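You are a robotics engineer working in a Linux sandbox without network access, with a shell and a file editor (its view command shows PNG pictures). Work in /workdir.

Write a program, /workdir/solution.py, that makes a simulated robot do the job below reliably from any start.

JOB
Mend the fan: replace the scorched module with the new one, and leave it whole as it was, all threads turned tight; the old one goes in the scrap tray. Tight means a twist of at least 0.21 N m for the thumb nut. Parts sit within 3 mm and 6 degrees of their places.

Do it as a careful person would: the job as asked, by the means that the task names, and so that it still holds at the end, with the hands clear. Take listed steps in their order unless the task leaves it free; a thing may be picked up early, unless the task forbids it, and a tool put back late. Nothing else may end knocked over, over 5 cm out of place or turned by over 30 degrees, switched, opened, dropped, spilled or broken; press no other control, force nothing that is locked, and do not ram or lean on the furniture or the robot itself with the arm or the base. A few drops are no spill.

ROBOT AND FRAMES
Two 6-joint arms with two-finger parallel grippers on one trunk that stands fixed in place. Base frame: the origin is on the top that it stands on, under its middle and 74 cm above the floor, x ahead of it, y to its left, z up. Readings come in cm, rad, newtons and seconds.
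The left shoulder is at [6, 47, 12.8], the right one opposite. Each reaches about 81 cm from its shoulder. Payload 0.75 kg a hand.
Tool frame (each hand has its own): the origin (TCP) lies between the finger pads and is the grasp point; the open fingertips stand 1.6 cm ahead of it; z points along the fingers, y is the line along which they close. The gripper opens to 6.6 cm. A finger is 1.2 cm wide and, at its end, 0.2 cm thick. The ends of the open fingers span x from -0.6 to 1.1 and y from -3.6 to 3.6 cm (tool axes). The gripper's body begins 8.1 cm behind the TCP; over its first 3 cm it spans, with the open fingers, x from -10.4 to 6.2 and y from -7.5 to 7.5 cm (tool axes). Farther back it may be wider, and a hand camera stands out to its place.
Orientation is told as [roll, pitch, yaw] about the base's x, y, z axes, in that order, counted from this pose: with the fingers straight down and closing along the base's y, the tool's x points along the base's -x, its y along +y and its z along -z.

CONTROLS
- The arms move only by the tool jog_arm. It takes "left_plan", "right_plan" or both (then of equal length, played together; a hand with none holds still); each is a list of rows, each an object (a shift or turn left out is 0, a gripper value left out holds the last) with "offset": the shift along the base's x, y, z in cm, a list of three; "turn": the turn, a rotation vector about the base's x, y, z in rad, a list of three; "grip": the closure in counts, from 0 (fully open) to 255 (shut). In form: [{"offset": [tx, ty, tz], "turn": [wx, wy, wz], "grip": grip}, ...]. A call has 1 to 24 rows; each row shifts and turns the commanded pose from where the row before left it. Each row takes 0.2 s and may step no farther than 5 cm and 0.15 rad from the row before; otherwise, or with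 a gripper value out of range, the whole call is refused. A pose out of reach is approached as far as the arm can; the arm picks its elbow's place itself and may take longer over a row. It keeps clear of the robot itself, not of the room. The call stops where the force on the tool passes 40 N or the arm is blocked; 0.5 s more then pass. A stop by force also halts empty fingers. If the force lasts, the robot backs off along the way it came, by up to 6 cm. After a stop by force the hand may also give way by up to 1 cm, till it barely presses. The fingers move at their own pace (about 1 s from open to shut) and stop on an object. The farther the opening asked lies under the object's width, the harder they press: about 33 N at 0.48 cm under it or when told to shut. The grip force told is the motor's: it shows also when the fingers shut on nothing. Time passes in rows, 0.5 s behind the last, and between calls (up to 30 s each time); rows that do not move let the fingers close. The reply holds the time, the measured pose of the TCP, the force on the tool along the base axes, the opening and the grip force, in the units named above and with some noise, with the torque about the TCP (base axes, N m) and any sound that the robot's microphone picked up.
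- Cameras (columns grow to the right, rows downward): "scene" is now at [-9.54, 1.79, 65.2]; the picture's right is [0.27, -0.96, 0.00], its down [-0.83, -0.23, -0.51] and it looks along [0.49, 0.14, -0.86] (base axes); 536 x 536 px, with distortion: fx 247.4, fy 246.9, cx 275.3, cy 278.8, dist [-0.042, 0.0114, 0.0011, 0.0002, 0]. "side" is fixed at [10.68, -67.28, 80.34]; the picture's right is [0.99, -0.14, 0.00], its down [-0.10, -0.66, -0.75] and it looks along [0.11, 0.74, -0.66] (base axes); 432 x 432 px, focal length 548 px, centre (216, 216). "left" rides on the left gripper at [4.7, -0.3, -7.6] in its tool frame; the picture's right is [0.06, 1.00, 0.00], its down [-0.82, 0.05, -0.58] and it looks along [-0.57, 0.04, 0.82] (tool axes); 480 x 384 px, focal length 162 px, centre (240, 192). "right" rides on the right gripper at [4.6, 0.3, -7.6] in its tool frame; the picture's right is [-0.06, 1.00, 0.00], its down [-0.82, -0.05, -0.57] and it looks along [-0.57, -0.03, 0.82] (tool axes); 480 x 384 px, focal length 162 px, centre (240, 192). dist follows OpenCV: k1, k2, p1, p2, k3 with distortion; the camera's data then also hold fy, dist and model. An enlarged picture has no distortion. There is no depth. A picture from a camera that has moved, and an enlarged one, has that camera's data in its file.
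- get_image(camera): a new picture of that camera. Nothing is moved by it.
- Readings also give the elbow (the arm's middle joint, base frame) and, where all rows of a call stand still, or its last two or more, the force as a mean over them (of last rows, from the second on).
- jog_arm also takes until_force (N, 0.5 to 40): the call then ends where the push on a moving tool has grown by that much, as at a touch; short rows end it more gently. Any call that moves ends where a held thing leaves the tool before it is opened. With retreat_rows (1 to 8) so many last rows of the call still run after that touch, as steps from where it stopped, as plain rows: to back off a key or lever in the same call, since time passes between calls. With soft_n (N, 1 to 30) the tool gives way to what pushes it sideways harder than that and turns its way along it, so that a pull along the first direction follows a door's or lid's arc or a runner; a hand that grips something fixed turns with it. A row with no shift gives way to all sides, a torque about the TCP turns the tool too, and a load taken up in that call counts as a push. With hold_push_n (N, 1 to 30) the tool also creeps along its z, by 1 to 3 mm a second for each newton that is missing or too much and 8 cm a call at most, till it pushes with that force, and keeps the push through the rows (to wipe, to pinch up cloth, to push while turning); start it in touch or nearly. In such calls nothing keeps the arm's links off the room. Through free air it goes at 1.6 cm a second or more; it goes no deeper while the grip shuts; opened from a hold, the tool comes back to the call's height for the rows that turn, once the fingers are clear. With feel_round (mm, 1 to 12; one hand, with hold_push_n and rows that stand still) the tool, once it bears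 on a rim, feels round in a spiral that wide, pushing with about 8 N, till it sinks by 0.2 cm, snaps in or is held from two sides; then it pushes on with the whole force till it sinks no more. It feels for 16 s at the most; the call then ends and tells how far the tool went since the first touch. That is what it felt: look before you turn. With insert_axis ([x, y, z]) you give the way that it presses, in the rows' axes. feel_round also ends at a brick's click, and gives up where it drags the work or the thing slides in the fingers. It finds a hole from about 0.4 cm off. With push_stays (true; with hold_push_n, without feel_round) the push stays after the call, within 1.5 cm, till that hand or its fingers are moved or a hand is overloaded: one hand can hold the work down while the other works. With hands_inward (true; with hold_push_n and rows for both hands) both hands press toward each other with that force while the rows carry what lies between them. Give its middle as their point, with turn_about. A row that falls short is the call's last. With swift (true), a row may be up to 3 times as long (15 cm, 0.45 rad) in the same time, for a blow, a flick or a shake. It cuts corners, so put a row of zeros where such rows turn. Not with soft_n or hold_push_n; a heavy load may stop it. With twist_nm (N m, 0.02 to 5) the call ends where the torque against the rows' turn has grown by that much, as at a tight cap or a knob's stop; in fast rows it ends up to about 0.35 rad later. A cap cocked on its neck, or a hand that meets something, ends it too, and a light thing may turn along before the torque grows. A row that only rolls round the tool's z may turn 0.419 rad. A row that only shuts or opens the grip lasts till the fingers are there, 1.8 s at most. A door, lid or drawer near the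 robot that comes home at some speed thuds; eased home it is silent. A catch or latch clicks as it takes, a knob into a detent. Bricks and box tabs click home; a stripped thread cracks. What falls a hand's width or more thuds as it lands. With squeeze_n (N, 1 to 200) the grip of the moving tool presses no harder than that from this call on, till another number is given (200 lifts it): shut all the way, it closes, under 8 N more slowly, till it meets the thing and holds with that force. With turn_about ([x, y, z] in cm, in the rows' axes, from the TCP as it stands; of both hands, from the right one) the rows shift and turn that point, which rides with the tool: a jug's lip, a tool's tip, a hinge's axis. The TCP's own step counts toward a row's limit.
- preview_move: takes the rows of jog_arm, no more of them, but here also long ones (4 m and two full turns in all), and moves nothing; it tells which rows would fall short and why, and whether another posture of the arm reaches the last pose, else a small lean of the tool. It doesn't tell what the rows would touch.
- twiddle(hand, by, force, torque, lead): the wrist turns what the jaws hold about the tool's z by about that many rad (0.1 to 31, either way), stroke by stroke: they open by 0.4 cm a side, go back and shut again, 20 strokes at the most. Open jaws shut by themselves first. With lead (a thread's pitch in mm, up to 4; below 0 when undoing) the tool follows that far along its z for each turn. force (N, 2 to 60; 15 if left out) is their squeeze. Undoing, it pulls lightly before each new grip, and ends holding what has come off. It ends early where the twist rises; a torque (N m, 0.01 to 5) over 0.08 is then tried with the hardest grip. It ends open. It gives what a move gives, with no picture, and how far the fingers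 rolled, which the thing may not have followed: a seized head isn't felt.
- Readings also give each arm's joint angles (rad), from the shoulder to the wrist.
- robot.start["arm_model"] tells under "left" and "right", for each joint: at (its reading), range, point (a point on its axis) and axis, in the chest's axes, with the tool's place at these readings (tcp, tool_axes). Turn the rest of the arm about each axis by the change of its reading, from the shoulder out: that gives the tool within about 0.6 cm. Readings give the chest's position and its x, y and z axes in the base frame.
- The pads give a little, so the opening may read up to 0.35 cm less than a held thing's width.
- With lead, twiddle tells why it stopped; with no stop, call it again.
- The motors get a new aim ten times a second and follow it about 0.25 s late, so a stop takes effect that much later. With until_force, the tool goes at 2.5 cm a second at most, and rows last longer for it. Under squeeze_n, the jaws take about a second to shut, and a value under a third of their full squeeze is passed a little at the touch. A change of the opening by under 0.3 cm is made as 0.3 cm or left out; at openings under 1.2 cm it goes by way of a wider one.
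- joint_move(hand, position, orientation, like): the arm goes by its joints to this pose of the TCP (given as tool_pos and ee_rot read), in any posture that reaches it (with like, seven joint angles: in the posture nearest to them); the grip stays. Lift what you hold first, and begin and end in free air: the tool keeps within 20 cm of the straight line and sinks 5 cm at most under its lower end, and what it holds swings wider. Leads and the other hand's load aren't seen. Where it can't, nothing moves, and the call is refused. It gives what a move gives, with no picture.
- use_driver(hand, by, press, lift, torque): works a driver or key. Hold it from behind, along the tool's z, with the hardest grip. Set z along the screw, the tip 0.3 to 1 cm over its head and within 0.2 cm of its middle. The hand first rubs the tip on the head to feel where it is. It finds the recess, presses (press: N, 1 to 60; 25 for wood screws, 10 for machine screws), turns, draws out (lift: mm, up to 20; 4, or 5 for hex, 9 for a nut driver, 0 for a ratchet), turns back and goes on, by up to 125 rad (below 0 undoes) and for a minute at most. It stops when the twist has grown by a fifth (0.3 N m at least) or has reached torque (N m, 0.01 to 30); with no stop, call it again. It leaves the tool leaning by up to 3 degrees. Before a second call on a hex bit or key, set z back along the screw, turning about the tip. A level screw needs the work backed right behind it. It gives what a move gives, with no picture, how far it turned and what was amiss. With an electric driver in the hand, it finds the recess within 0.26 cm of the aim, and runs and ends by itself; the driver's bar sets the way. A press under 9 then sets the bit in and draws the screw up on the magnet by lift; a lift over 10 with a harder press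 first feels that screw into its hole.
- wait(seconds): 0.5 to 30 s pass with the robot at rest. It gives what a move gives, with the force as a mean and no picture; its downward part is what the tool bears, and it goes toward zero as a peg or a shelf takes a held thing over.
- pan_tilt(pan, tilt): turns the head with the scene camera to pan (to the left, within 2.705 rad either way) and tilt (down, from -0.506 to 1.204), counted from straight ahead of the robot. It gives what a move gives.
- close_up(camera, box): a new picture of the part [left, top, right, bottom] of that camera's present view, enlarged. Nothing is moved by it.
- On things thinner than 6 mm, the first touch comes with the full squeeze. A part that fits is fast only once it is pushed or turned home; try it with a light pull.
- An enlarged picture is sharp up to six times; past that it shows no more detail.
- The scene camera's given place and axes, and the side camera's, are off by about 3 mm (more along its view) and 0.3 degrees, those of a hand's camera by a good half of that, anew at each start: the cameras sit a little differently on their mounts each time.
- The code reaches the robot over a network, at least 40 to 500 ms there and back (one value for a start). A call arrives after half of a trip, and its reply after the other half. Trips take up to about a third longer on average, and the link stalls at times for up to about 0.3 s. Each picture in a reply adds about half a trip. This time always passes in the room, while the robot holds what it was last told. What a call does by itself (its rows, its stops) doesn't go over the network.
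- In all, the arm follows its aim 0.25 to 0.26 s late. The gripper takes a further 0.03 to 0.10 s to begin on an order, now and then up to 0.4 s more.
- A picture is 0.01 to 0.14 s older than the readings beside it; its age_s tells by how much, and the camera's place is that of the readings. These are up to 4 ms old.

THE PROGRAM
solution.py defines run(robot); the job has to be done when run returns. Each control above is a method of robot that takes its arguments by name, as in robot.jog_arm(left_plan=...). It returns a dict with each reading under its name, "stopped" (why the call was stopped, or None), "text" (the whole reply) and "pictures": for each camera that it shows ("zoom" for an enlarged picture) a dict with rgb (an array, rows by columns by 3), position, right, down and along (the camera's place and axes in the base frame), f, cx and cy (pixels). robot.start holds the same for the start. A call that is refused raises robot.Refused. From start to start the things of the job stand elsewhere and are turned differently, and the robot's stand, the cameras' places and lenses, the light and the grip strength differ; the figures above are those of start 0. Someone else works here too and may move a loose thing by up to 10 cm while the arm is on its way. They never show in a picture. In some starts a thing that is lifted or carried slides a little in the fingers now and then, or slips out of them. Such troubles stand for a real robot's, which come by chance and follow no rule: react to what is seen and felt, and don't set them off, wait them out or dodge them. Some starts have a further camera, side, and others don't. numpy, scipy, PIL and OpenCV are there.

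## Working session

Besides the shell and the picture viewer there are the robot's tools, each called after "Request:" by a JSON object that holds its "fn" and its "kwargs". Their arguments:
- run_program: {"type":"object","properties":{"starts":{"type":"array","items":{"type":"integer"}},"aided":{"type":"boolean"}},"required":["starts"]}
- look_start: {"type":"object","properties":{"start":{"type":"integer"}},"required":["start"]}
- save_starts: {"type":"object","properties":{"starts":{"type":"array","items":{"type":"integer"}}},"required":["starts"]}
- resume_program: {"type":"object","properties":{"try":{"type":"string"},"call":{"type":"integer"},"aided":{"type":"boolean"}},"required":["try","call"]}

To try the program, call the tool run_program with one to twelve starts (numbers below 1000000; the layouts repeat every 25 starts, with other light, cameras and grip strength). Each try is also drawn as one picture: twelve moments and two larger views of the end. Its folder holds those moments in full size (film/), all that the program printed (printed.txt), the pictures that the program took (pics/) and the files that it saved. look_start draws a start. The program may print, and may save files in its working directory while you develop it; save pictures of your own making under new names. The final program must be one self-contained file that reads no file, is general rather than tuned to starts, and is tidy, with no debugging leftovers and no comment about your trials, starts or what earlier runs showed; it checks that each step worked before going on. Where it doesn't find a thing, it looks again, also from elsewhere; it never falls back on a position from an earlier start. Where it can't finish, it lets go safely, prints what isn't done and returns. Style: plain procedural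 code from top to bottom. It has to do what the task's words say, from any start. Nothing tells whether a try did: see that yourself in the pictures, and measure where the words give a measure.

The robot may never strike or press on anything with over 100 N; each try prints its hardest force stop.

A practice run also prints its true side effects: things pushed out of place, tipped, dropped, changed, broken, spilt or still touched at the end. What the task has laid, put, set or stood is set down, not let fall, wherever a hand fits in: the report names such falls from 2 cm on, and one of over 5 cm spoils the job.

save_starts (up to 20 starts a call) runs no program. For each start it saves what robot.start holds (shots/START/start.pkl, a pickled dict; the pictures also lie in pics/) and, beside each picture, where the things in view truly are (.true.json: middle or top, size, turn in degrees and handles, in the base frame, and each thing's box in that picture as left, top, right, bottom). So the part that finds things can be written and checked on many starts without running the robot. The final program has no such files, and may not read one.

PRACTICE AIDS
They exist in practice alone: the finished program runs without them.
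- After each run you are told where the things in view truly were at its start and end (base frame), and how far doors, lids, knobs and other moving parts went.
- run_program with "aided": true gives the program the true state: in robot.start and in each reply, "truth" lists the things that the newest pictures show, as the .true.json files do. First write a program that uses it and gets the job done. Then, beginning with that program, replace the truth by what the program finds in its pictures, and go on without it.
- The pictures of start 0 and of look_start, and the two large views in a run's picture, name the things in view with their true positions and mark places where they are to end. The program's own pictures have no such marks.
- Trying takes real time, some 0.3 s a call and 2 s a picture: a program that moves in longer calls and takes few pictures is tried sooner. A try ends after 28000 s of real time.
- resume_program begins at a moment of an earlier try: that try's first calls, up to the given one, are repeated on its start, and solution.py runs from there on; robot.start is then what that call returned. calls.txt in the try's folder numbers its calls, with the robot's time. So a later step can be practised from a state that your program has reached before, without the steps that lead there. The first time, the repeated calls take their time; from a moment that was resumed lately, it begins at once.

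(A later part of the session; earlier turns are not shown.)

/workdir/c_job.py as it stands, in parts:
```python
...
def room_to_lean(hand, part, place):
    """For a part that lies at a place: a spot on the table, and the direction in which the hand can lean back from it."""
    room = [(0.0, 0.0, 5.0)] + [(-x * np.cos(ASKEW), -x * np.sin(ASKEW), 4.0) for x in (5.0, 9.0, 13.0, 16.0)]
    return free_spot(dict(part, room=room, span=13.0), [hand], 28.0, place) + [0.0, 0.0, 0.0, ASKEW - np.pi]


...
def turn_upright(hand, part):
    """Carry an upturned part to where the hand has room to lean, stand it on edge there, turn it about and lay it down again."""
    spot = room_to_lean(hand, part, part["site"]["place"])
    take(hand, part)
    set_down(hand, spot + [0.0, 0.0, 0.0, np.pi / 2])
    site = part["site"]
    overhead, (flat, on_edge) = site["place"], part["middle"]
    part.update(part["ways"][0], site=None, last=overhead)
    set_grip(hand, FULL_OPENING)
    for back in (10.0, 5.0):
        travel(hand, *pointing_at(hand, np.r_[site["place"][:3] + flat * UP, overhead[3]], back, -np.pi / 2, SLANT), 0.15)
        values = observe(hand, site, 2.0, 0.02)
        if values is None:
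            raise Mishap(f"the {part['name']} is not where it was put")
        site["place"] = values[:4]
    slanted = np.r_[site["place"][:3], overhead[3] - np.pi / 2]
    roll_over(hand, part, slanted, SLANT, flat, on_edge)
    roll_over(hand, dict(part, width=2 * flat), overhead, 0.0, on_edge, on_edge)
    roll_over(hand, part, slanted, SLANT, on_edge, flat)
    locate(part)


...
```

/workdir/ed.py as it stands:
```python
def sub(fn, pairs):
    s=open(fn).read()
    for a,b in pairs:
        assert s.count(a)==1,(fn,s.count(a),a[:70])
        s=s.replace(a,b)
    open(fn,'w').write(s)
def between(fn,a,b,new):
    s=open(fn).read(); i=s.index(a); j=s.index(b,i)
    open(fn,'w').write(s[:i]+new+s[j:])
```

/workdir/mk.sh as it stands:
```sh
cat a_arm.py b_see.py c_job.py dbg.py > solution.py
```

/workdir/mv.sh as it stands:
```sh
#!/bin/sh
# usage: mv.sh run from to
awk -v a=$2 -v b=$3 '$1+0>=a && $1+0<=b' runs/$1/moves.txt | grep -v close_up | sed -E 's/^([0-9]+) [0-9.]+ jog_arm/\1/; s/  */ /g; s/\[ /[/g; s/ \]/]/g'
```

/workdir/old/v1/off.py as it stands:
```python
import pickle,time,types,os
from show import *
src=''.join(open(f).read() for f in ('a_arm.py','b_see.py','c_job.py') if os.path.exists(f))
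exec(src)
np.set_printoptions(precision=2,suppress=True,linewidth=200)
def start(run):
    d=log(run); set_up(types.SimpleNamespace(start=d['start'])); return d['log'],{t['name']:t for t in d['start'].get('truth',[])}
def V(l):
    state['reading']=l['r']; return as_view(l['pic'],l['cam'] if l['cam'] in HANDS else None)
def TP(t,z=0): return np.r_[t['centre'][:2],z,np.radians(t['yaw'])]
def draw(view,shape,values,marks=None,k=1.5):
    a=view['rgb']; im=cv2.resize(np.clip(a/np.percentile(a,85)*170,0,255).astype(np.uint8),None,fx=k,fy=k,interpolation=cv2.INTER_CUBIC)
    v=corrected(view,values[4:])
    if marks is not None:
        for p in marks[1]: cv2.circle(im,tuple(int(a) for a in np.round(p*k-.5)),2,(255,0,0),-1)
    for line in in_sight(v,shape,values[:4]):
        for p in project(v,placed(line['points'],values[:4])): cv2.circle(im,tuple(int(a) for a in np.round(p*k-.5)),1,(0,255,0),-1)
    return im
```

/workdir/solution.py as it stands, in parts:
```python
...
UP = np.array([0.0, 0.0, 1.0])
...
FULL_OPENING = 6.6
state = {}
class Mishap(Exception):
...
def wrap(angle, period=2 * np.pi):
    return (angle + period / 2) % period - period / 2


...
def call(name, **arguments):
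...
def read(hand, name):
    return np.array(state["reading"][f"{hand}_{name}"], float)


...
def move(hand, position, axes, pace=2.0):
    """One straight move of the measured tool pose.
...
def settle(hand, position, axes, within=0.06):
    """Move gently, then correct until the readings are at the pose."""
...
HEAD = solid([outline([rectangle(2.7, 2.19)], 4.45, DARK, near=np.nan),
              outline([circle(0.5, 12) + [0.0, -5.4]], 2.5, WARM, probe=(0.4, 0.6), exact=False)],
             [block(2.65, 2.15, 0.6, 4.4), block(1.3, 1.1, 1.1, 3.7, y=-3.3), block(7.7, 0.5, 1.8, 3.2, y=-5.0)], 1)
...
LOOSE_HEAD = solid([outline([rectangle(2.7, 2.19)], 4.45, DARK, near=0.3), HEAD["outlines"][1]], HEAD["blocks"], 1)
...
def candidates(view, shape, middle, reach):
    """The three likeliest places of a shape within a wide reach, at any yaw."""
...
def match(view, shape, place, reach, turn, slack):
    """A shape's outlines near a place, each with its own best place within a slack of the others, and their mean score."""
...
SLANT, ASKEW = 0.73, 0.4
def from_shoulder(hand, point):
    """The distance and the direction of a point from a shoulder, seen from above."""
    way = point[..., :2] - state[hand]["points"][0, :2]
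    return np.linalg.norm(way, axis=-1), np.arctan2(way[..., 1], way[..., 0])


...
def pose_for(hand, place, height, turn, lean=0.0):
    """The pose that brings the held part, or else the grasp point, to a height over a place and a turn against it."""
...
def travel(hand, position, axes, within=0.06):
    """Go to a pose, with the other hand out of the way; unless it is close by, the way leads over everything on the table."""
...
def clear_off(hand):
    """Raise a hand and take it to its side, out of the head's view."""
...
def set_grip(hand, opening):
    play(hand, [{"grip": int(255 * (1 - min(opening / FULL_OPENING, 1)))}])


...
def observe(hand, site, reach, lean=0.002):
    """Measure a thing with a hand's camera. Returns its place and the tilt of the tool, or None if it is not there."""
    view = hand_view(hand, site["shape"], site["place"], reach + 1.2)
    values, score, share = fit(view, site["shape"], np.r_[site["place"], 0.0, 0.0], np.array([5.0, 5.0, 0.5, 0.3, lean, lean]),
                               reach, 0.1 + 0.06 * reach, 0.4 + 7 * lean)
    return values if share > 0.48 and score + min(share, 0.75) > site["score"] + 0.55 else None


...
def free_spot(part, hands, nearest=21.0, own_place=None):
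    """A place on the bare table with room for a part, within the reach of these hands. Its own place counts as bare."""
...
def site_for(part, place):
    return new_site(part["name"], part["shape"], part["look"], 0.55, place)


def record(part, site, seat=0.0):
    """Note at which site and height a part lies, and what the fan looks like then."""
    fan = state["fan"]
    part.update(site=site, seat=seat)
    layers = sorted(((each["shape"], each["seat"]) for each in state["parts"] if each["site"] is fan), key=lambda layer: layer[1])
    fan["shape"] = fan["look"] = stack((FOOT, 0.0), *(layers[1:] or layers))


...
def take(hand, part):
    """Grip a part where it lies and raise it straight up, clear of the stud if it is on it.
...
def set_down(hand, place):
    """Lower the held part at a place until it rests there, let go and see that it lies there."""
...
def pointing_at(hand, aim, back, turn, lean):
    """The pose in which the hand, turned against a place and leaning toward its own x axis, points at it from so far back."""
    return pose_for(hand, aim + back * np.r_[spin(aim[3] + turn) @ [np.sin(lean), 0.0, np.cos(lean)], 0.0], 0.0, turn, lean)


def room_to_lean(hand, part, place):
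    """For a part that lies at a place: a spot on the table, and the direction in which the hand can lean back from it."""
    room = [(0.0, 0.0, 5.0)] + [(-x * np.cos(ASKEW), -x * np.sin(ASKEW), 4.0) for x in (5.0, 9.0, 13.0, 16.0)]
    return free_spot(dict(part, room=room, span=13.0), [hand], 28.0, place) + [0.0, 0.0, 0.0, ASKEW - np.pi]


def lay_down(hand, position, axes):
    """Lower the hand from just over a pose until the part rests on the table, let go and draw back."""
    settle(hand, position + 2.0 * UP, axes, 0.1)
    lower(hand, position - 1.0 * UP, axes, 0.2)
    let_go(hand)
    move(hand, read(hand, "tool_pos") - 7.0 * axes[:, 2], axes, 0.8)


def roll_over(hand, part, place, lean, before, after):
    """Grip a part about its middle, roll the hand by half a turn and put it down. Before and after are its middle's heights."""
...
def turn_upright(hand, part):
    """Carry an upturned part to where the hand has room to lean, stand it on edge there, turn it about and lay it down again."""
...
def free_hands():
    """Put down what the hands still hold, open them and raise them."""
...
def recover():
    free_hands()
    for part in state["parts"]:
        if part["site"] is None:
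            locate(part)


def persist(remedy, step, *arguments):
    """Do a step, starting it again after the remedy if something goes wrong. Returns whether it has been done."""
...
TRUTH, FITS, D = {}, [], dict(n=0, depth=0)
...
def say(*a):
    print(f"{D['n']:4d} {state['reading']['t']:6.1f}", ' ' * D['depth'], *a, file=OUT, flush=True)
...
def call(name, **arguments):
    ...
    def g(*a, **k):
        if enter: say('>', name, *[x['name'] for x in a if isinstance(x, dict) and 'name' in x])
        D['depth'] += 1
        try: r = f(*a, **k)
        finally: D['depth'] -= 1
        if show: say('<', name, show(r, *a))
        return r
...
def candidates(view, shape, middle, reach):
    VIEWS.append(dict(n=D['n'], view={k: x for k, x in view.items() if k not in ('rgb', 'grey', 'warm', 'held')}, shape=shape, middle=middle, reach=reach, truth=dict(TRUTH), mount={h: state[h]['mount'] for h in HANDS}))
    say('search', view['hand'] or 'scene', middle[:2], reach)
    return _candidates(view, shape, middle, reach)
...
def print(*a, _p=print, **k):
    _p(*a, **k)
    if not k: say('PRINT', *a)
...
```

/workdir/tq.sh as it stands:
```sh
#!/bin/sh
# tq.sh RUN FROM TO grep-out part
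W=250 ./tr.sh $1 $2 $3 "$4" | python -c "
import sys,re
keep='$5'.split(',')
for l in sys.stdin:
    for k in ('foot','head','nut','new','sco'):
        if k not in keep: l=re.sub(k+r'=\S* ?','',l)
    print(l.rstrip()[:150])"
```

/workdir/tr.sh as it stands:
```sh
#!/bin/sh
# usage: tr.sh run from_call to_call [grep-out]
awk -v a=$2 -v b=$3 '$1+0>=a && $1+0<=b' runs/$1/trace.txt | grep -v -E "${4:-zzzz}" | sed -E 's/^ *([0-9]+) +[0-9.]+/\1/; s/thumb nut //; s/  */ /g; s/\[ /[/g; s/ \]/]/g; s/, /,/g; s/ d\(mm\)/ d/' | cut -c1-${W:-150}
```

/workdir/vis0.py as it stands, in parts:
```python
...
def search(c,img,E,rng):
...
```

```bash
cd /workdir && ./tq.sh 049_start1202 270 999 'zzz' nut | grep -v "fit#\|lift\|search\|> roll\|> set_\|> take\|lies_at" | head -50; ./mv.sh 049_start1202 396 408;  ./tq.sh 049_start1218 269 356 'zzz' nut | grep -v "fit#\|lift\|search\|> roll\|> set_\|> take\|lies_at" | head -50; ./tq.sh 049_start1207 250 999 'zzz' nut | tail -6;  ./tq.sh 049_start1211 650 999 'zzz' nut | tail -8
```

```text
274 < lower left 0.59 side [0.54 1.27] tcp [33.72 59.93 1.73] F [-1. -0.3 0.6] Tz 0.04
276 < roll_over nut=[35.4,61.4,1.6]/141.0T90
277 > recover
295 > locate thumb nut
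300 guess [35.62 61.83 0. 0.02] nut=[35.4,61.4,1.6]/141.0T90
306 > tip_over thumb nut
307 < glimpse (array([35.24,61.33,0. ,0.87]),np.float32(0.92288965)) nut=[35.4,61.4,1.6]/141.0T90
312 < free_spot [-3.78 19.24 0. -1.91]
317 < glimpse (array([34.99,60.33,0. ,0.92]),np.float32(0.0018455654)) nut=[30.4,60.8,0.8]/-9.0
317 PRINT the has rolled away
317 > recover
336 > locate thumb nut
341 guess [30.19 60.93 0. 1.17] nut=[30.4,60.8,0.8]/-9.0
346 < shows_top True
346 < locate nut=[30.4,60.8,0.8]/-9.0
346 < recover nut=[30.4,60.8,0.8]/-9.0
346 PRINT edge 0 call 277 [35.4,61.4,1.6] tilt 90 OK [30.4,60.8,0.8] 0 69
351 < free_spot [-4.78 19.24 0. -1.94]
370 < grasp w 2.96 tcp [30.35 61.29 2.07] F [-3. -1.8 3.1] Tz -0.06 nut=[30.4,60.9,0.8]/-9.0
374 < take nut=[30.4,60.9,2.5]/-10.0
387 < lower left -0.11 side [0.47 0.79] tcp [-4.72 19.29 2.9] F [2.3 7.3 -2.1] Tz -0.11
392 < lower left 1.63 side [-0.93 -1.31] tcp [-4.86 19.08 2.14] F [-0.1 -2.1 -1.] Tz 0.01
397 < set_down nut=[-3.7,19.9,0.8]/45.0
402 SHORT ["left hand out of reach,approached as far as the arm can: row 16 (row 16: the arm would meet the robot's body; short by 0.3 cm and 0.0 rad)
403 SHORT ["left hand out of reach,approached as far as the arm can: row 1 (row 1: the arm would meet the robot's body; short by 0.4 cm and 0.017 rad)
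404 SHORT ["left hand out of reach,approached as far as the arm can: row 1 (row 1: the arm would meet the robot's body; short by 0.4 cm and 0.017 rad)
405 SHORT ["left hand out of reach,approached as far as the arm can: row 1 (row 1: the arm would meet the robot's body; short by 0.4 cm and 0.017 rad)
406 SHORT ["left hand out of reach,approached as far as the arm can: row 1 (row 1: the arm would meet the robot's body; short by 0.4 cm and 0.017 rad)
407 SHORT ["left hand out of reach,approached as far as the arm can: row 1 (row 1: the arm would meet the robot's body; short by 0.4 cm and 0.017 rad)
407 PRINT exp the left hand does not get to [-5. 25.9 8.4]
407 END nut=[-3.7,19.9,0.8]/45.0
396 1 d [-0.01 -0.02 0.58] p [-4.94 19.34 5.49] q6 -2.742 F [0.4 -1.3 -6.9] Tz 0.08 w 4.55
398 1 d [0 0 0] p [-4.95 19.29 5.65] q6 -2.74 F [-1.2 -3.1 -4.3] Tz -0.01 w 6.55
399 7 d [0.23 0.79 12.99] p [-4.75 19.68 18.53] q6 -2.744 F [0.4 -0.5 -5.6] Tz -0.04 w 6.55
400 24 d [0.19 5.88 -0.79] p [-4.67 25.34 18.32] q6 -1.934 F [-4.1 -2.4 3.5] Tz 0.12 w 6.55
401 1 d [0. 0.24 -0.02] p [-4.59 25.55 18.33] q6 -1.918 F [-4.2 -3.9 3.9] Tz 0.12 w 6.55
402 17 d [-0.71 -0.34 -10.25] p [-5.48 25.38 9.27] q6 -1.44 F [-1.3 1.2 4.6] Tz 0.23 w 6.55
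403 2 d [0.52 0.45 -0.52] p [-5.49 25.37 9.26] q6 -1.44 F [-1.5 1.9 5.] Tz 0.23 w 6.55
404 2 d [0.53 0.46 -0.51] p [-5.49 25.37 9.26] q6 -1.44 F [-1.4 0.6 4.2] Tz 0.22 w 6.55
405 2 d [0.53 0.46 -0.51] p [-5.49 25.37 9.26] q6 -1.44 F [-1.6 1.6 4.9] Tz 0.19 w 6.55
406 2 d [0.53 0.46 -0.51] p [-5.49 25.37 9.26] q6 -1.44 F [-2.1 0.8 5.2] Tz 0.16 w 6.55
407 2 d [0.53 0.46 -0.51] p [-5.49 25.37 9.26] q6 -1.44 F [-1.8 0.9 5.1] Tz 0.2 w 6.55
269 > recover
287 > locate thumb nut
292 guess [39.3 56.72 0. 0.22] nut=[38.0,56.4,1.6]/129.0T90
297 > tip_over thumb nut
298 < glimpse (array([37.55,56.22,0. ,0.62]),np.float32(0.9233185)) nut=[38.0,56.4,1.6]/129.0T90
303 < free_spot [37.14 39.31 0. -0.24]
310 < glimpse (array([37.68,56.09,0. ,0.42]),np.float32(0.9404987)) nut=[38.0,56.4,1.6]/129.0T90
310 > pinch thumb nut
315 < grasp w 3.0 tcp [37.71 56.01 2.63] F [-6.3 -1. 4.8] Tz -0.01 nut=[38.0,56.4,1.5]/128.0T90
319 < pinch nut=[38.0,56.5,3.6]/127.0T90
341 < lower left 0.99 side [1.88 0.25] tcp [37.33 39.34 2.69] F [0.8 -1.7 5.1] Tz 0.08
343 < tip_over nut=[36.3,38.3,0.8]/-62.0
343 > locate thumb nut
349 guess [37.16 38.14 0. 0.12] nut=[36.3,38.3,0.8]/-62.0
355 < shows_top True
355 < locate nut=[36.3,38.3,0.8]/-62.0
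355 < locate nut=[36.3,38.3,0.8]/-62.0
355 < recover nut=[36.3,38.3,0.8]/-62.0
355 PRINT edge 0 call 269 [38.0,56.4,1.6] tilt 90 OK [36.3,38.3,0.8] 0 86
257 > roll_over thumb nut
264 < lower left 0.01 side [0.14 1.32] tcp [-5.55 19.94 1.79] F [-2.3 -1.1 2.3] Tz 0.2
265 < grasp w 2.93 tcp [-5.55 19.96 1.75] F [-0.1 -0.6 3.5] Tz 0.03 nut=[-5.0,19.0,0.9]/155.0T5
266 STOP jog_arm stopped in row 8 (left hand): the held thing left the tool; the commanded pose is now the measured one
266 PRINT exp stopped in row 8 (left hand): the held thing left the tool; the commanded pose is now the measured one
266 END nut=[-4.9,19.1,0.8]/157.0
668 < lower left 1.03 side [0.99 0.28] tcp [36.92 55.26 2.26] F [-3. -1.6 2.7] Tz 0.17
670 < roll_over nut=[37.7,56.1,1.6]/-53.0T90
683 STOP jog_arm stopped in row 1 (left hand): the held thing left the tool; the commanded pose is now the measured one
683 PRINT exp stopped in row 1 (left hand): the held thing left the tool; the commanded pose is now the measured one
683 END nut=[35.6,54.5,1.1]/7.0T172
```

```bash
cd /workdir && python - <<'EOF'
from ed import *
sub('c_job.py', [('[hand], 28.0, place)', '[hand], 30.0, place)'), ('for back in (10.0, 5.0):', 'for back in (8.5, 5.0):')])
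EOF
mkdir -p old/v26 && cp a_arm.py b_see.py c_job.py old/v26/; sh mk.sh; echo 'WHICH, COUNT, RMAX, HMAX = "thumb nut", 5, 0.8, 2.5' >> solution.py; cat exp_stud.py >> solution.py
```

```text
(no output)
```

Request:
{"fn": "run_program", "kwargs": {"starts": [1203,1208,1212,1215,1219,1222], "aided": true}}

```text
start 1203: the program ran to its end; ended at 488 s after 322 calls; force stops 0; side effects: none; picture: runs/050_start1203/film.png
truly, at the start (base frame, cm): stove fan foot middle [10.1, 20.5, 6.1], turned -145.0 degrees; new module middle [5.9, 7.3, 1.7], turned -119.0 degrees; stove fan head middle [9.1, 21.9, 9.0], turned -145.0 degrees; thumb nut middle [10.1, 20.5, 12.0], turned -145.0 degrees; scrap top [23.2, 34.3, 0.4], turned -117.0 degrees; scrap tray middle [23.2, 34.3, 1.1], turned -117.0 degrees; left curio cabinet left door middle [50.7, -62.7, 26.0], turned to 0.0 degrees (shut 0.0, open 100.0); green swivel arm middle [49.1, 42.1, 1.2], turned -45.0 degrees; tower knob middle [48.7, 61.0, 1.2], turned -135.0 degrees; blue swivel arm middle [55.5, 48.4, 1.2], turned -45.0 degrees; dog biscuit middle [53.7, 65.1, 0.8], turned -135.0 degrees
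truly, at the end (base frame, cm): stove fan foot middle [10.0, 20.3, 6.1], turned -145.0 degrees; new module middle [5.9, 7.3, 1.7], turned -119.0 degrees; stove fan head middle [9.0, 21.8, 9.0], turned -145.0 degrees; thumb nut middle [-6.6, 5.6, 0.8], turned 110.0 degrees; scorched module middle [10.0, 20.3, 6.5], turned -145.0 degrees; scrap top [23.2, 34.3, 0.4], turned -117.0 degrees; left curio cabinet left door middle [50.7, -62.7, 26.0], turned to 0.0 degrees (shut 0.0, open 100.0); module rest middle [5.9, 7.3, 0.7], turned -119.0 degrees; stove fan leaflet middle [28.7, -0.3, 13.3], turned -132.0 degrees
truly, parts that move: left curio cabinet left door turns from 0 (shut) to 100 (open) degrees: 0 at the start, 0 to 0 on the way, 0 at the end
   the left hand does not get to [-6.5  5.2 18.5]
   the left hand does not get to [-6.4  5.3 18.5]
drop 0 call 207 r 0.5 h 1.6 -> 22.0 2.5 z 0.8 tilt 0 FAIL

start 1208: the program ran to its end; ended at 1457 s after 1055 calls; force stops 0; side effects: none; picture: runs/050_start1208/film.png
truly, at the start (base frame, cm): stove fan foot middle [22.6, 15.4, 6.1], turned -132.0 degrees; new module middle [5.6, 10.9, 1.7], turned -144.0 degrees; stove fan head middle [21.3, 16.6, 9.0], turned -132.0 degrees; thumb nut middle [22.6, 15.4, 12.0], turned -132.0 degrees; scorched module middle [22.6, 15.4, 6.5], turned -132.0 degrees; scrap top [36.4, 27.6, 0.4], turned -174.0 degrees; left curio cabinet left door middle [50.7, -62.7, 26.0], turned to 0.0 degrees (shut 0.0, open 100.0); scrap tray middle [36.4, 27.6, 1.1], turned -174.0 degrees; green swivel arm middle [49.1, 42.1, 1.2], turned -45.0 degrees; stove fan leaflet middle [24.1, -9.0, 13.3], turned -136.0 degrees; blue swivel arm middle [55.5,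 48.4, 1.2], turned -45.0 degrees; tower knob middle [48.7, 61.0, 1.2], turned -135.0 degrees
truly, at the end (base frame, cm): stove fan foot middle [22.7, 15.1, 6.1], turned -131.0 degrees; new module middle [5.6, 10.9, 1.7], turned -144.0 degrees; stove fan head middle [21.3, 16.3, 9.0], turned -131.0 degrees; thumb nut middle [30.3, 11.3, 1.3], turned 52.0 degrees; scorched module middle [22.7, 15.1, 6.5], turned -131.0 degrees; scrap top [36.4, 27.6, 0.4], turned -174.0 degrees; stove fan leaflet middle [24.1, -9.0, 13.3], turned -136.0 degrees; scrap tray middle [36.4, 27.6, 1.1], turned -174.0 degrees; module rest middle [5.6, 10.9, 0.7], turned -144.0 degrees; left curio cabinet left door middle [50.7, -62.7, 26.0], turned to 0.0 degrees (shut 0.0, open 100.0); green swivel arm middle [49.1, 42.1, 1.2], turned -45.0 degrees
truly, parts that move: left curio cabinet left door turns from 0 (shut) to 100 (open) degrees: 0 at the start, 0 to 0 on the way, 0 at the end
drop 0 call 211 r 0.7 h 2.3 -> 20.9 -1.8 z 0.8 tilt 180 OK [ 8.31  1.5  -0.05]
Trouble: the left hand does not get to [8.4 1.5 2. ]
drop 1 call 538 r 0.7 h 2.2 -> -2.0 -4.7 z 11.3 tilt 156 OK [ 8.63 30.48 -0.04]
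drop 2 call 781 r 0.5 h 1.2 -> 1.0 -0.4 z 12.5 tilt 44 OK [-0.07 22.89 -0.17]
   the thumb nut does not lie where it was put
drop 3 call 859 r 0.3 h 2.4 -> -1.8 -1.0 z 12.8 tilt 90 OK [38.02 54.17 -0.08]
drop 4 call 1024 r 0.5 h 1.9 -> -2.1 8.2 z 1.3 tilt 47 OK [30.27 12.17  1.03]

start 1212: the program ran to its end; ended at 808 s after 626 calls; force stops 0; side effects: none; picture: runs/050_start1212/film.png
truly, at the start (base frame, cm): stove fan foot middle [27.7, 14.7, 6.1], turned -88.0 degrees; new module middle [10.2, 6.2, 1.7], turned -131.0 degrees; stove fan head middle [26.0, 14.7, 9.0], turned -88.0 degrees; thumb nut middle [27.7, 14.7, 12.0], turned -88.0 degrees; scorched module middle [27.7, 14.7, 6.5], turned -88.0 degrees; scrap top [12.1, 28.2, 0.4], turned -165.0 degrees; left curio cabinet left door middle [50.7, -62.7, 26.0], turned to 0.0 degrees (shut 0.0, open 100.0); green swivel arm middle [49.1, 42.1, 1.2], turned -45.0 degrees; model car middle [55.5, -52.7, 9.0], turned 120.0 degrees; blue swivel arm middle [55.5, 48.4, 1.2], turned -45.0 degrees; scrap tray middle [12.1, 28.2, 1.1], turned -165.0 degrees; tower knob middle [48.7, 61.0, 1.2], turned -135.0 degrees
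truly, at the end (base frame, cm): stove fan foot middle [27.5, 14.5, 6.1], turned -88.0 degrees; new module middle [10.2, 6.2, 1.7], turned -131.0 degrees; stove fan head middle [25.7, 14.5, 9.0], turned -88.0 degrees; thumb nut middle [32.3, 37.9, 0.8], turned -42.0 degrees; scrap top [12.1, 28.2, 0.4], turned -165.0 degrees; green swivel arm middle [49.1, 42.1, 1.2], turned -45.0 degrees; scrap tray middle [12.1, 28.2, 1.1], turned -165.0 degrees; left curio cabinet left door middle [50.7, -62.7, 26.0], turned to 0.0 degrees (shut 0.0, open 100.0); blue swivel arm middle [55.5, 48.4, 1.2], turned -45.0 degrees; tower knob middle [48.7, 61.0, 1.2], turned -135.0 degrees; model car middle [55.5, -52.7, 9.0], turned 120.0 degrees; dog biscuit middle [53.7, 65.1, 0.8], turned -135.0 degrees; stove fan leaflet middle [39.4, -1.4, 13.3], turned -134.0 degrees; module rest middle [10.2, 6.2, 0.7], turned -131.0 degrees
truly, parts that move: left curio cabinet left door turns from 0 (shut) to 100 (open) degrees: 0 at the start, 0 to 0 on the way, 0 at the end
drop 0 call 193 r 0.5 h 1.7 -> -4.2 11.8 z 0.8 tilt 0 OK [39.11 19.   -0.04]
drop 1 call 246 r 0.6 h 1.7 -> -16.0 -2.2 z 0.8 tilt 178 OK [24.6  30.11 -0.03]
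drop 2 call 480 r 0.2 h 1.1 -> 0.0 0.0 z 12.6 tilt 0 OK fan
drop 3 call 513 r 0.5 h 1.4 -> 1.2 0.8 z 12.2 tilt 14 OK [28.04 13.6  11.89]
   the thumb nut does not lie where it was put
drop 4 call 549 r 0.1 h 2.3 -> 0.5 -0.6 z 12.6 tilt 53 OK [32.21 37.78 -0.04]

start 1215: the program ran to its end; ended at 729 s after 492 calls; force stops 0; side effects: none; picture: runs/050_start1215/film.png
truly, at the start (base frame, cm): stove fan foot middle [23.4, 9.4, 6.1], turned 174.0 degrees; new module middle [8.9, 4.3, 1.7], turned -168.0 degrees; stove fan head middle [23.6, 11.2, 9.0], turned 174.0 degrees; thumb nut middle [23.4, 9.4, 12.0], turned 174.0 degrees; scrap top [23.1, 33.1, 0.4], turned -132.0 degrees; green swivel arm middle [49.1, 42.1, 1.2], turned -45.0 degrees; scrap tray middle [23.1, 33.1, 1.1], turned -132.0 degrees; blue swivel arm middle [55.5, 48.4, 1.2], turned -45.0 degrees; left curio cabinet left door middle [50.7, -62.7, 26.0], turned to 0.0 degrees (shut 0.0, open 100.0); tower knob middle [48.7, 61.0, 1.2], turned -135.0 degrees; dog biscuit middle [53.7, 65.1, 0.8], turned -135.0 degrees; stove fan leaflet middle [33.2, -9.4, 13.3], turned -139.0 degrees
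truly, at the end (base frame, cm): stove fan foot middle [23.1, 10.0, 6.1], turned 174.0 degrees; new module middle [8.9, 4.3, 1.7], turned -168.0 degrees; stove fan head middle [23.2, 11.8, 9.0], turned 174.0 degrees; thumb nut middle [8.1, -2.5, 1.6], turned 178.0 degrees; scrap top [23.1, 33.1, 0.4], turned -132.0 degrees; module rest middle [8.9, 4.3, 0.7], turned -168.0 degrees; stove fan leaflet middle [33.2, -9.4, 13.3], turned -139.0 degrees; left curio cabinet left door middle [50.7, -62.7, 26.0], turned to 0.0 degrees (shut 0.0, open 100.0); scrap tray middle [23.1, 33.1, 1.1], turned -132.0 degrees
truly, parts that move: left curio cabinet left door turns from 0 (shut) to 100 (open) degrees: 0 at the start, 0 to 0 on the way, 0 at the end
drop 0 call 187 r 0.2 h 1.5 -> 0.0 0.0 z 12.6 tilt 0 OK fan
   the thumb nut is not to be seen
   the left hand does not get to [ 7.9 -3.1  2.7]
drop 1 call 227 r 0.4 h 1.7 -> 13.6 14.0 z 1.6 tilt 90 FAIL

start 1219: the program ran to its end; ended at 1964 s after 1258 calls; force stops 0; side effects: none; picture: runs/050_start1219/film.png
truly, at the start (base frame, cm): stove fan foot middle [22.5, 3.8, 6.1], turned -157.0 degrees; new module middle [9.8, 7.3, 1.7], turned -132.0 degrees; stove fan head middle [21.8, 5.4, 9.0], turned -157.0 degrees; thumb nut middle [22.5, 3.8, 12.0], turned -157.0 degrees; scrap top [13.0, 30.3, 0.4], turned -157.0 degrees; left curio cabinet left door middle [50.7, -62.7, 26.0], turned to 0.0 degrees (shut 0.0, open 100.0); scrap tray middle [13.0, 30.3, 1.1], turned -157.0 degrees; green swivel arm middle [49.1, 42.1, 1.2], turned -45.0 degrees; stove fan leaflet middle [43.2, -1.4, 13.3], turned -136.0 degrees; module rest middle [9.8, 7.3, 0.7], turned -132.0 degrees
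truly, at the end (base frame, cm): stove fan foot middle [22.3, 4.0, 6.1], turned -157.0 degrees; new module middle [9.8, 7.3, 1.7], turned -132.0 degrees; stove fan head middle [21.6, 5.6, 9.0], turned -157.0 degrees; thumb nut middle [6.0, -1.4, 0.8], turned 161.0 degrees; scrap top [13.0, 30.3, 0.4], turned -157.0 degrees; module rest middle [9.8, 7.3, 0.7], turned -132.0 degrees; left curio cabinet left door middle [50.7, -62.7, 26.0], turned to 0.0 degrees (shut 0.0, open 100.0); scrap tray middle [13.0, 30.3, 1.1], turned -157.0 degrees; stove fan leaflet middle [43.2, -1.4, 13.3], turned -136.0 degrees
truly, parts that move: left curio cabinet left door turns from 0 (shut) to 100 (open) degrees: 0 at the start, 0 to 0 on the way, 0 at the end
drop 0 call 209 r 0.7 h 2.3 -> -15.7 -26.0 z 0.8 tilt 180 OK [26.71 34.16  0.02]
   the thumb nut does not lie where it was put
drop 1 call 468 r 0.7 h 1.5 -> -2.1 -1.6 z 12.7 tilt 93 OK [43.42 29.86 -0.06]
drop 2 call 640 r 0.3 h 2.4 -> 17.1 -1.4 z 0.8 tilt 180 OK [ 5.92 -1.55  0.28]
Trouble: the left hand does not get to [ 5.9 -1.7  5. ]
Trouble: the left hand does not get to [ 5.8 -1.7  5. ]
Trouble: the left hand does not get to [ 5.8 -1.7  5. ]
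Trouble: the left hand does not get to [ 5.9 -1.7  5. ]
Trouble: the left hand does not get to [ 5.9 -1.7  4.9]
Trouble: the left hand does not get to [ 5.9 -1.7  5. ]
Trouble: the left hand does not get to [ 5.8 -1.7  5. ]
Trouble: the left hand does not get to [ 5.9 -1.7  5. ]

start 1222: the program ran to its end; ended at 1088 s after 761 calls; force stops 0; side effects: none; picture: runs/050_start1222/film.png
truly, at the start (base frame, cm): stove fan foot middle [13.5, 16.0, 6.1], turned -137.0 degrees; new module middle [14.9, 0.4, 1.7], turned -109.0 degrees; stove fan head middle [12.3, 17.3, 9.0], turned -137.0 degrees; thumb nut middle [13.5, 16.0, 12.0], turned -137.0 degrees; scrap top [24.4, 39.4, 0.4], turned -122.0 degrees; left curio cabinet left door middle [50.7, -62.7, 26.0], turned to 0.0 degrees (shut 0.0, open 100.0); scrap tray middle [24.4, 39.4, 1.1], turned -122.0 degrees; stove fan leaflet middle [28.7, -14.8, 13.3], turned -135.0 degrees; model car middle [55.5, -52.7, 9.0], turned 120.0 degrees; green swivel arm middle [49.1, 42.1, 1.2], turned -45.0 degrees
truly, at the end (base frame, cm): stove fan foot middle [13.5, 16.6, 6.1], turned -135.0 degrees; new module middle [14.9, 0.4, 1.7], turned -109.0 degrees; stove fan head middle [12.2, 17.9, 9.0], turned -134.0 degrees; thumb nut middle [16.7, 16.2, 2.4], turned 29.0 degrees; scrap top [24.4, 39.4, 0.4], turned -122.0 degrees; stove fan leaflet middle [28.7, -14.8, 13.3], turned -135.0 degrees; scrap tray middle [24.4, 39.4, 1.1], turned -122.0 degrees; green swivel arm middle [49.1, 42.1, 1.2], turned -45.0 degrees; module rest middle [14.9, 0.4, 0.7], turned -109.0 degrees; blue swivel arm middle [55.5, 48.4, 1.2], turned -45.0 degrees; tower knob middle [48.7, 61.0, 1.2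], turned -135.0 degrees
truly, parts that move: left curio cabinet left door turns from 0 (shut) to 100 (open) degrees: 0 at the start, 0 to 0 on the way, 0 at the end
drop 0 call 209 r 0.2 h 1.6 -> 0.0 0.0 z 12.6 tilt 0 OK fan
drop 1 call 245 r 0.7 h 1.4 -> 1.9 7.0 z 0.8 tilt 180 OK [16.31 10.2   0.27]
   the thumb nut is not to be seen
   the thumb nut is not to be seen
drop 2 call 474 r 0.3 h 2.1 -> -2.0 2.5 z 2.4 tilt 90 FAIL
```

```bash
cd /workdir && python - <<'EOF'
import glob,re,os
tot=0
for run in sorted(glob.glob('runs/*')):
    f=run+'/trace.txt'
    if not os.path.exists(f): continue
    src=open(run+'/solution.py').read() if os.path.exists(run+'/solution.py') else ''
    if 'KeyboardInterrupt' in src: continue
    L=open(f).read().split('\n'); tot+=1
    mv={l.split()[0]:l for l in open(run+'/moves.txt')} if os.path.exists(run+'/moves.txt') else {}
    for i,l in enumerate(L):
        if 'PRINT' in l and ('left the tool' in l or 'slipped' in l or 'askew' in l):
            prev=[x for x in L[:i] if ' > ' in x][-1]; g=[x for x in L[:i] if '< grasp' in x][-1]
            n=l.split()[0]
            p=re.search(r' p (\[.*?\])',mv.get(n,''))
            print(run[5:],n,' '.join(g.split()[4:6]),'in',prev.split()[3],'dt %.0f'%(float(l.split()[1])-float(g.split()[1])),p and p[1],'askew' if 'askew' in l else '', 'NOTDONE' if any('Not done' in x for x in L) else '')
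print(tot)
EOF
for s in 100 104 108 109 110 111; do echo $s; cat runs/044_start$s/printed.txt | head -4 | cut -c1-120; done
```

```text
018_start7 486 fan head in put_on_stud dt 8 [10.44 16.22 18.46]  
026_start7 247 fan head in take dt 9 [22.69  7.46 14.94]  
027_start1002 477 fan head in put_on_stud dt 6 [28.52 57.78 14.03]  
027_start1008 280 fan head in set_down dt 14 [24.98 25.52 18.88]  NOTDONE
027_start1010 497 thumb nut in put_on_stud dt 5 [29.04 36.93 12.96]  
037_start1035 584 thumb nut in put_on_stud dt 6 [33.92 28.92 12.32]  
037_start1035 788 thumb nut in put_on_stud dt 7 [38.92 56.48 10.01]  
038_start1044 271 fan head in set_down dt 17 [27.51 12.93 19.16]  
038_start1046 377 new module in put_on_stud dt 6 [ 8.35  9.42 16.06]  
038_start1046 522 fan head in put_on_stud dt 5 [40.86 30.74 13.26]  
90
100
Trouble: stopped in row 1 (left hand): the held thing left the tool; the commanded pose is now the measured one
The thumb nut is tightened with 0.34 N m
104
Trouble: stopped in row 1 (right hand): the held thing left the tool; the commanded pose is now the measured one
Trouble: the right arm cannot reach [38.4 -1.3 18.5]
Trouble: the right arm cannot reach [38.4 -1.2 18.5]
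Trouble: the right arm cannot reach [38.4 -1.3 18.5]
108
Trouble: stopped in row 7 (left hand): the held thing left the tool; the commanded pose is now the measured one
The thumb nut is tightened with 0.26 N m
109
Trouble: the fan head lies askew in the fingers
Trouble: the fan head lies askew in the fingers
The thumb nut is tightened with 0.32 N m
110
Trouble: stopped in row 6 (left hand): the held thing left the tool; the commanded pose is now the measured one
The thumb nut is tightened with 0.31 N m
111
Trouble: stopped in row 1 (left hand): the held thing left the tool; the commanded pose is now the measured one
The thumb nut is tightened with 0.31 N m
```

```bash
cd /workdir && grep "DROP" runs/*/trace.txt | grep -v "thumb nut" | sed 's/runs.//; s/.trace.txt:/ /' | awk '{$3=""; print}' | cut -c1-140 | awk '{t=0; for(i=1;i<=NF;i++) if($i=="tilt") t=$(i+1); k=$4" "$5" "(t<15?"up":(t>165?"upturned":"other")); c[k]++; if(t>=15&&t<=165) print} END{for(k in c) print k, c[k]}'; ./tq.sh 050_start1219 640 760 'zzz' nut | grep "SHORT" | head -3; grep SHORT runs/050_start1219/trace.txt | head -2 | cut -c1-300
```

```text
028_start1006 620  DROP fan head rising 15.8 [21.5, 51.2, 4.5] tilt 90 yaw 87.0 away 8.0 [-4.0, 13.0]
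028_start1006 821  DROP scorched module moving 18.5 [16.7, 20.9, 2.2] tilt 90 yaw -128.0 away 4.6 [0.0, 4.4]
030_start1030 295  DROP fan head 14.9 [34.9, 38.5, 4.5] tilt 90 yaw -19.0 away 9.7 [-4.0, 13.0]
fan head upturned 4
fan head other 2
scorched module upturned 1
fan head up 22
scorched module other 1
scorched module up 27
 819 1233.2   SHORT ["left hand out of reach, approached as far as the arm can: row 17 (row 17: the arm would meet the robot's body; short by 0.6 cm and 0.0 rad)"]
 820 1234.0   SHORT ["left hand out of reach, approached as far as the arm can: row 1 (row 1: the arm would meet the robot's body; short by 0.5 cm and 0.017 rad)"]
```

```bash
cd /workdir && cat > exp_back.py <<'EOF'

def experiment(part):
    fan, hand = state["fan"], state["worker"]
    rng = np.random.default_rng(int(1000 * abs(fan["place"][0])))
    for k in range(COUNT):
        spot = room_to_lean(hand, part, part["site"]["place"] if k else None)
        away = free_spot(dict(part, room=[(0, 0, 8.0)]), [hand])
        take(hand, part)
        set_down(hand, spot + [0, 0, 0, np.pi / 2])
        site = part["site"]; set_grip(hand, FULL_OPENING)
        for back in (8.5, 5.0):
            travel(hand, *pointing_at(hand, np.r_[site["place"][:3] + 2.22 * UP, spot[3]], back, 0.0, SLANT), 0.15)
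            values = observe(hand, site, 2.0, 0.02)
            if values is not None: site["place"] = values[:4]
        place = np.r_[site["place"][:3], spot[3]]
        record(part, None)
        roll_over(hand, part, place, SLANT, 2.22, 2.2)
        over = spot + [0, 0, site["place"][2], np.pi / 2]
        position, axes = pointing_at(hand, over + [0, 0, 2.2, 0], 0.8, 0.0, 0.0)
        set_grip(hand, 6.6); travel(hand, position + 9 * UP, axes, 0.3); settle(hand, position, axes, 0.1)
        set_grip(hand, 0.0); move(hand, position + 2 * UP, axes, 1.0)
        a = rng.uniform(-2.8, 2.8) + from_shoulder(hand, away)[1]
        position, axes = pointing_at(hand, np.r_[away[:2], 2.2, a], 0.8, 0.0, 0.0)
        travel(hand, position + 3 * UP, axes); lay_down(hand, position, axes)
        call("get_image", camera=hand)
        t = TRUTH["stove fan head"]; n = D['n']
        msg = f"back {k} call {n} {t['centre']} tilt {t.get('tilt', 0):.0f} a {a:.2f}"
        if PICS:
            print(msg); say("PLACE", np.r_[away[:3], a]); free_hands(); clear_off(hand)
            for viewer in (table_view, overhead_view):
                view = viewer(away[:3] + [3, -3, 0], 17.0)
                for p in candidates(view, LOOSE_HEAD, away[:3] + [3, -3, 0], 13.0): say("cand", p, match(view, LOOSE_HEAD, p, 0.6, 0.1, 0.0)[2])
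            site = site_for(part, np.r_[away[:3], a])
            for twist in (0, 1.0, 2.0, -1.0, -2.0):
                travel(hand, *pose_for(hand, np.r_[away[:3], from_shoulder(hand, away)[1]], 18.5, twist), 0.3); observe(hand, site, 4.0)
            for turn in (0, np.pi):
                if abs(wrap(a + turn - from_shoulder(hand, away)[1])) < 2.9:
                    for h in (15.0, 5.6, 3.0):
                        travel(hand, *pose_for(hand, site["place"], h, turn), 0.1); observe(hand, site, 1.0)
            clear_off(hand)
            return
        def work():
            recover()
            for _ in range(4):
                if part["shape"] is not HEAD: turn_upright(hand, part)
        ok = persist(free_hands, work)
        t = TRUTH["stove fan head"]
        print(msg, "OK" if ok else "FAIL", t['centre'], t.get('tilt', 0), D['n'] - n)
        if not ok: return
_bring = bring
def bring(part, goal):
    if part["name"] == "thumb nut": return _bring(part, goal)
    try: experiment(part)
    except Mishap as e: print("exp", e)
    raise KeyboardInterrupt
_run2 = _run
def _run(robot):
    try: _run2(robot)
    except KeyboardInterrupt: pass
EOF
sh mk.sh; echo "COUNT, PICS = 1, True" >> solution.py; cat exp_back.py >> solution.py; cat off.py
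```

```text
import pickle,time,types,os,glob
from show import *
exec(''.join(open(f).read() for f in ('a_arm.py','b_see.py','c_job.py')))
np.set_printoptions(precision=2,suppress=True,linewidth=200)
_F={}
def fits(run):
    if run not in _F: _F[run]=pickle.load(open(f'runs/{run}/fits.pkl','rb'))
    return _F[run]
def picture_of(run,n):
    calls=[l.split() for l in open(f'runs/{run}/calls.txt')]
    calls=[c for c in calls if c and c[0].isdigit()]
    n+=len(calls)-int(open(f'runs/{run}/trace.txt').read().strip().split('\n')[-1].split()[0])
    k=[int(c[0]) for c in calls if len(c)>3 and c[3] in('close_up','get_image')]
    files=sorted((p for p in glob.glob(f'runs/{run}/pics/*.png') if not os.path.basename(p).startswith('000_')),key=lambda p:int(os.path.basename(p).split('_')[0]))
    return files[-1-sum(c>n for c in k)]
def load(run,i):
    f=fits(run)[i]
    rgb=np.array(Image.open(picture_of(run,f['n'])).convert('RGB'))
    for h in HANDS: state[h]={'mount':f['mount'][h]}
    v=as_view(dict(rgb=rgb,f=1,cx=0,cy=0,position=[0,0,0],right=[1,0,0],down=[0,1,0],along=[0,0,1])); v.update(f['view'])
    for line in f['shape']['outlines']: line['shade']={s:s for s in (DARK,BRIGHT,WARM)}[line['shade']]
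    return v,f
def refit(v,f,shape=None): return fit(v,shape or f['shape'],f['prior'],f['doubt'],*f['args'])
def draw(view,shape,values,k=1):
    a=view['rgb']; im=cv2.resize((np.clip(a/np.percentile(a,92),0,1)**.75*235).astype(np.uint8),None,fx=k,fy=k,interpolation=cv2.INTER_CUBIC)
    v=tilted(view,values[4:])
    for line in in_sight(v,shape,values):
        if line['exact']:
            for p in edges_near(v,line,values,.1)[1]: cv2.circle(im,tuple(int(a) for a in np.round(p*k-.5)),2,(255,0,0),-1)
        for p in project(v,placed(line['points'],values)): cv2.circle(im,tuple(int(a) for a in np.round(p*k-.5)),1,(0,255,0),-1)
    return im
def show(items,n=4,again=False,scale=1):
    ims=[];lab=[]
    for run,i in items:
        v,f=load(run,i); x,sc,sh=refit(v,f) if again else (f['values'],f['score'],f['share'])
        ims.append(draw(v,f['shape'],x)); lab.append(f'{run} #{i} sc {sc:.2f} sh {sh:.2f}')
    sheet(ims,n,labels=lab,scale=scale)
if __name__=='__main__':
    import sys
    items=[]
    for a in sys.argv[1:]:
        if '_' in a: run=a.replace('_','_start')
        else: items.append((run,int(a)))
    show(items,min(4,len(items)),scale=.9)
```

Request:
{"fn": "run_program", "kwargs": {"starts": [1211,1218,1205,1213], "aided": true}}

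```text
start 1211: the program ran to its end; ended at 621 s after 427 calls; force stops 0; side effects: none; picture: runs/051_start1211/film.png
truly, at the start (base frame, cm): stove fan foot middle [10.9, 28.7, 6.1], turned 174.0 degrees; new module middle [1.2, 17.2, 1.7], turned -155.0 degrees; stove fan head middle [11.1, 30.4, 9.0], turned 174.0 degrees; thumb nut middle [10.9, 28.7, 12.0], turned 174.0 degrees; scorched module middle [10.9, 28.7, 6.5], turned 174.0 degrees; scrap top [29.6, 17.4, 0.4], turned 169.0 degrees; left curio cabinet left door middle [50.7, -62.7, 26.0], turned to 0.0 degrees (shut 0.0, open 100.0); green swivel arm middle [49.1, 42.1, 1.2], turned -45.0 degrees; blue swivel arm middle [55.5, 48.4, 1.2], turned -45.0 degrees; scrap tray middle [29.6, 17.4, 1.1], turned 169.0 degrees; tower knob middle [48.7, 61.0, 1.2], turned -135.0 degrees; dog biscuit middle [53.7, 65.1, 0.8], turned -135.0 degrees
truly, at the end (base frame, cm): stove fan foot middle [11.0, 29.0, 6.1], turned 177.0 degrees; new module middle [1.2, 17.2, 1.7], turned -155.0 degrees; stove fan head middle [28.8, 54.8, 4.0], turned 91.0 degrees; thumb nut middle [31.0, 41.7, 0.8], turned 27.0 degrees; scorched module middle [11.0, 29.0, 6.5], turned 177.0 degrees; scrap top [29.6, 17.4, 0.4], turned 169.0 degrees; left curio cabinet left door middle [50.7, -62.7, 26.0], turned to 0.0 degrees (shut 0.0, open 100.0); green swivel arm middle [49.1, 42.1, 1.2], turned -45.0 degrees; scrap tray middle [29.6, 17.4, 1.1], turned 169.0 degrees; blue swivel arm middle [55.5, 48.4, 1.2], turned -45.0 degrees; tower knob middle [48.7, 61.0, 1.2], turned -135.0 degrees
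truly, parts that move: left curio cabinet left door turns from 0 (shut) to 100 (open) degrees: 0 at the start, 0 to 0 on the way, 0 at the end
back 0 call 368 [28.8, 54.8, 4.0] tilt 90 a -1.51

start 1218: the program ran to its end; ended at 591 s after 417 calls; force stops 0; side effects: none; picture: runs/051_start1218/film.png
truly, at the start (base frame, cm): stove fan foot middle [25.1, 9.1, 6.1], turned -132.0 degrees; new module middle [9.9, 9.2, 1.7], turned -130.0 degrees; stove fan head middle [23.8, 10.3, 9.0], turned -132.0 degrees; thumb nut middle [25.1, 9.1, 12.0], turned -132.0 degrees; scrap top [18.4, 23.9, 0.4], turned 130.0 degrees; green swivel arm middle [49.1, 42.1, 1.2], turned -45.0 degrees; blue swivel arm middle [55.5, 48.4, 1.2], turned -45.0 degrees; left curio cabinet left door middle [50.7, -62.7, 26.0], turned to 0.0 degrees (shut 0.0, open 100.0); tower knob middle [48.7, 61.0, 1.2], turned -135.0 degrees; scrap tray middle [18.4, 23.9, 1.1], turned 130.0 degrees; dog biscuit middle [53.7, 65.1, 0.8], turned -135.0 degrees; stove fan leaflet middle [38.2, -6.1, 13.3], turned -134.0 degrees
truly, at the end (base frame, cm): stove fan foot middle [24.6, 10.2, 6.1], turned -130.0 degrees; new module middle [9.9, 9.2, 1.7], turned -130.0 degrees; stove fan head middle [-0.7, 20.8, 4.0], turned 87.0 degrees; thumb nut middle [35.7, 31.0, 0.8], turned 59.0 degrees; scorched module middle [24.6, 10.3, 6.5], turned -130.0 degrees; scrap top [18.4, 23.9, 0.4], turned 130.0 degrees; left curio cabinet left door middle [50.7, -62.7, 26.0], turned to 0.0 degrees (shut 0.0, open 100.0); green swivel arm middle [49.1, 42.1, 1.2], turned -45.0 degrees; scrap tray middle [18.4, 23.9, 1.1], turned 130.0 degrees; blue swivel arm middle [55.5,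 48.4, 1.2], turned -45.0 degrees; tower knob middle [48.7, 61.0, 1.2], turned -135.0 degrees; stove fan leaflet middle [38.2, -6.1, 13.3], turned -134.0 degrees
truly, parts that move: left curio cabinet left door turns from 0 (shut) to 100 (open) degrees: 0 at the start, 0 to 0 on the way, 0 at the end
back 0 call 367 [-0.7, 20.8, 4.0] tilt 90 a -1.72

start 1205: the program ran to its end; ended at 358 s after 237 calls; force stops 0; side effects: none; picture: runs/051_start1205/film.png
truly, at the start (base frame, cm): stove fan foot middle [18.0, 7.6, 6.1], turned -136.0 degrees; new module middle [5.6, 8.8, 1.7], turned -150.0 degrees; stove fan head middle [16.8, 8.9, 9.0], turned -136.0 degrees; thumb nut middle [18.0, 7.6, 12.0], turned -136.0 degrees; scorched module middle [18.0, 7.6, 6.5], turned -136.0 degrees; scrap top [11.7, 27.8, 0.4], turned -163.0 degrees; green swivel arm middle [42.1, 35.0, 1.2], turned -45.0 degrees; left curio cabinet left door middle [43.6, -69.8, 26.0], turned to 0.0 degrees (shut 0.0, open 100.0); scrap tray middle [11.7, 27.8, 1.1], turned -163.0 degrees; blue swivel arm middle [48.4, 41.4, 1.2], turned -45.0 degrees; tower knob middle [41.6, 54.0, 1.2], turned -135.0 degrees; dog biscuit middle [46.6, 58.1, 0.8], turned -135.0 degrees; stove fan leaflet middle [35.0, -2.3, 13.3], turned -131.0 degrees
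truly, at the end (base frame, cm): stove fan foot middle [17.8, 8.0, 6.1], turned -136.0 degrees; new module middle [5.6, 8.8, 1.7], turned -150.0 degrees; stove fan head middle [16.6, 9.3, 9.0], turned -136.0 degrees; thumb nut middle [-2.3, 20.5, 0.8], turned -18.0 degrees; scorched module middle [17.8, 8.0, 6.5], turned -136.0 degrees; scrap top [11.7, 27.8, 0.4], turned -163.0 degrees; left curio cabinet left door middle [43.6, -69.8, 26.0], turned to 0.0 degrees (shut 0.0, open 100.0); green swivel arm middle [42.1, 35.0, 1.2], turned -45.0 degrees; tower knob middle [41.6, 54.0, 1.2], turned -135.0 degrees; blue swivel arm middle [48.4, 41.4, 1.2], turned -45.0 degrees; scrap tray middle [11.7, 27.8, 1.1], turned -163.0 degrees; dog biscuit middle [46.6, 58.1, 0.8], turned -135.0 degrees
truly, parts that move: left curio cabinet left door turns from 0 (shut) to 100 (open) degrees: 0 at the start, 0 to 0 on the way, 0 at the end
exp there is no room on the table for the fan head

start 1213: the program ran to its end; ended at 662 s after 411 calls; force stops 0; side effects: none; picture: runs/051_start1213/film.png
truly, at the start (base frame, cm): stove fan foot middle [28.3, 15.4, 6.1], turned -117.0 degrees; new module middle [11.2, 7.4, 1.7], turned -117.0 degrees; stove fan head middle [26.7, 16.2, 9.0], turned -117.0 degrees; thumb nut middle [28.3, 15.4, 12.0], turned -117.0 degrees; scrap top [15.4, 27.3, 0.4], turned 92.0 degrees; left curio cabinet left door middle [50.7, -62.7, 26.0], turned to 0.0 degrees (shut 0.0, open 100.0); scrap tray middle [15.4, 27.3, 1.1], turned 92.0 degrees; green swivel arm middle [49.1, 42.1, 1.2], turned -45.0 degrees; stove fan leaflet middle [33.3, -10.0, 13.3], turned -134.0 degrees; module rest middle [11.2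, 7.4, 0.7], turned -117.0 degrees; blue swivel arm middle [55.5, 48.4, 1.2], turned -45.0 degrees
truly, at the end (base frame, cm): stove fan foot middle [27.9, 15.8, 6.1], turned -117.0 degrees; new module middle [11.2, 7.4, 1.7], turned -117.0 degrees; stove fan head middle [-0.6, 19.5, 4.0], turned 38.0 degrees; thumb nut middle [37.5, 37.1, 0.8], turned 75.0 degrees; scorched module middle [27.9, 15.7, 6.5], turned -117.0 degrees; scrap top [15.4, 27.3, 0.4], turned 92.0 degrees; left curio cabinet left door middle [50.7, -62.7, 26.0], turned to 0.0 degrees (shut 0.0, open 100.0); scrap tray middle [15.4, 27.3, 1.1], turned 92.0 degrees; green swivel arm middle [49.1, 42.1, 1.2], turned -45.0 degrees; stove fan leaflet middle [33.3, -10.0, 13.3], turned -134.0 degrees; blue swivel arm middle [55.5, 48.4, 1.2], turned -45.0 degrees; tower knob middle [48.7, 61.0, 1.2], turned -135.0 degrees
truly, parts that move: left curio cabinet left door turns from 0 (shut) to 100 (open) degrees: 0 at the start, 0 to 0 on the way, 0 at the end
back 0 call 352 [-0.6, 19.5, 4.0] tilt 90 a -2.52
```

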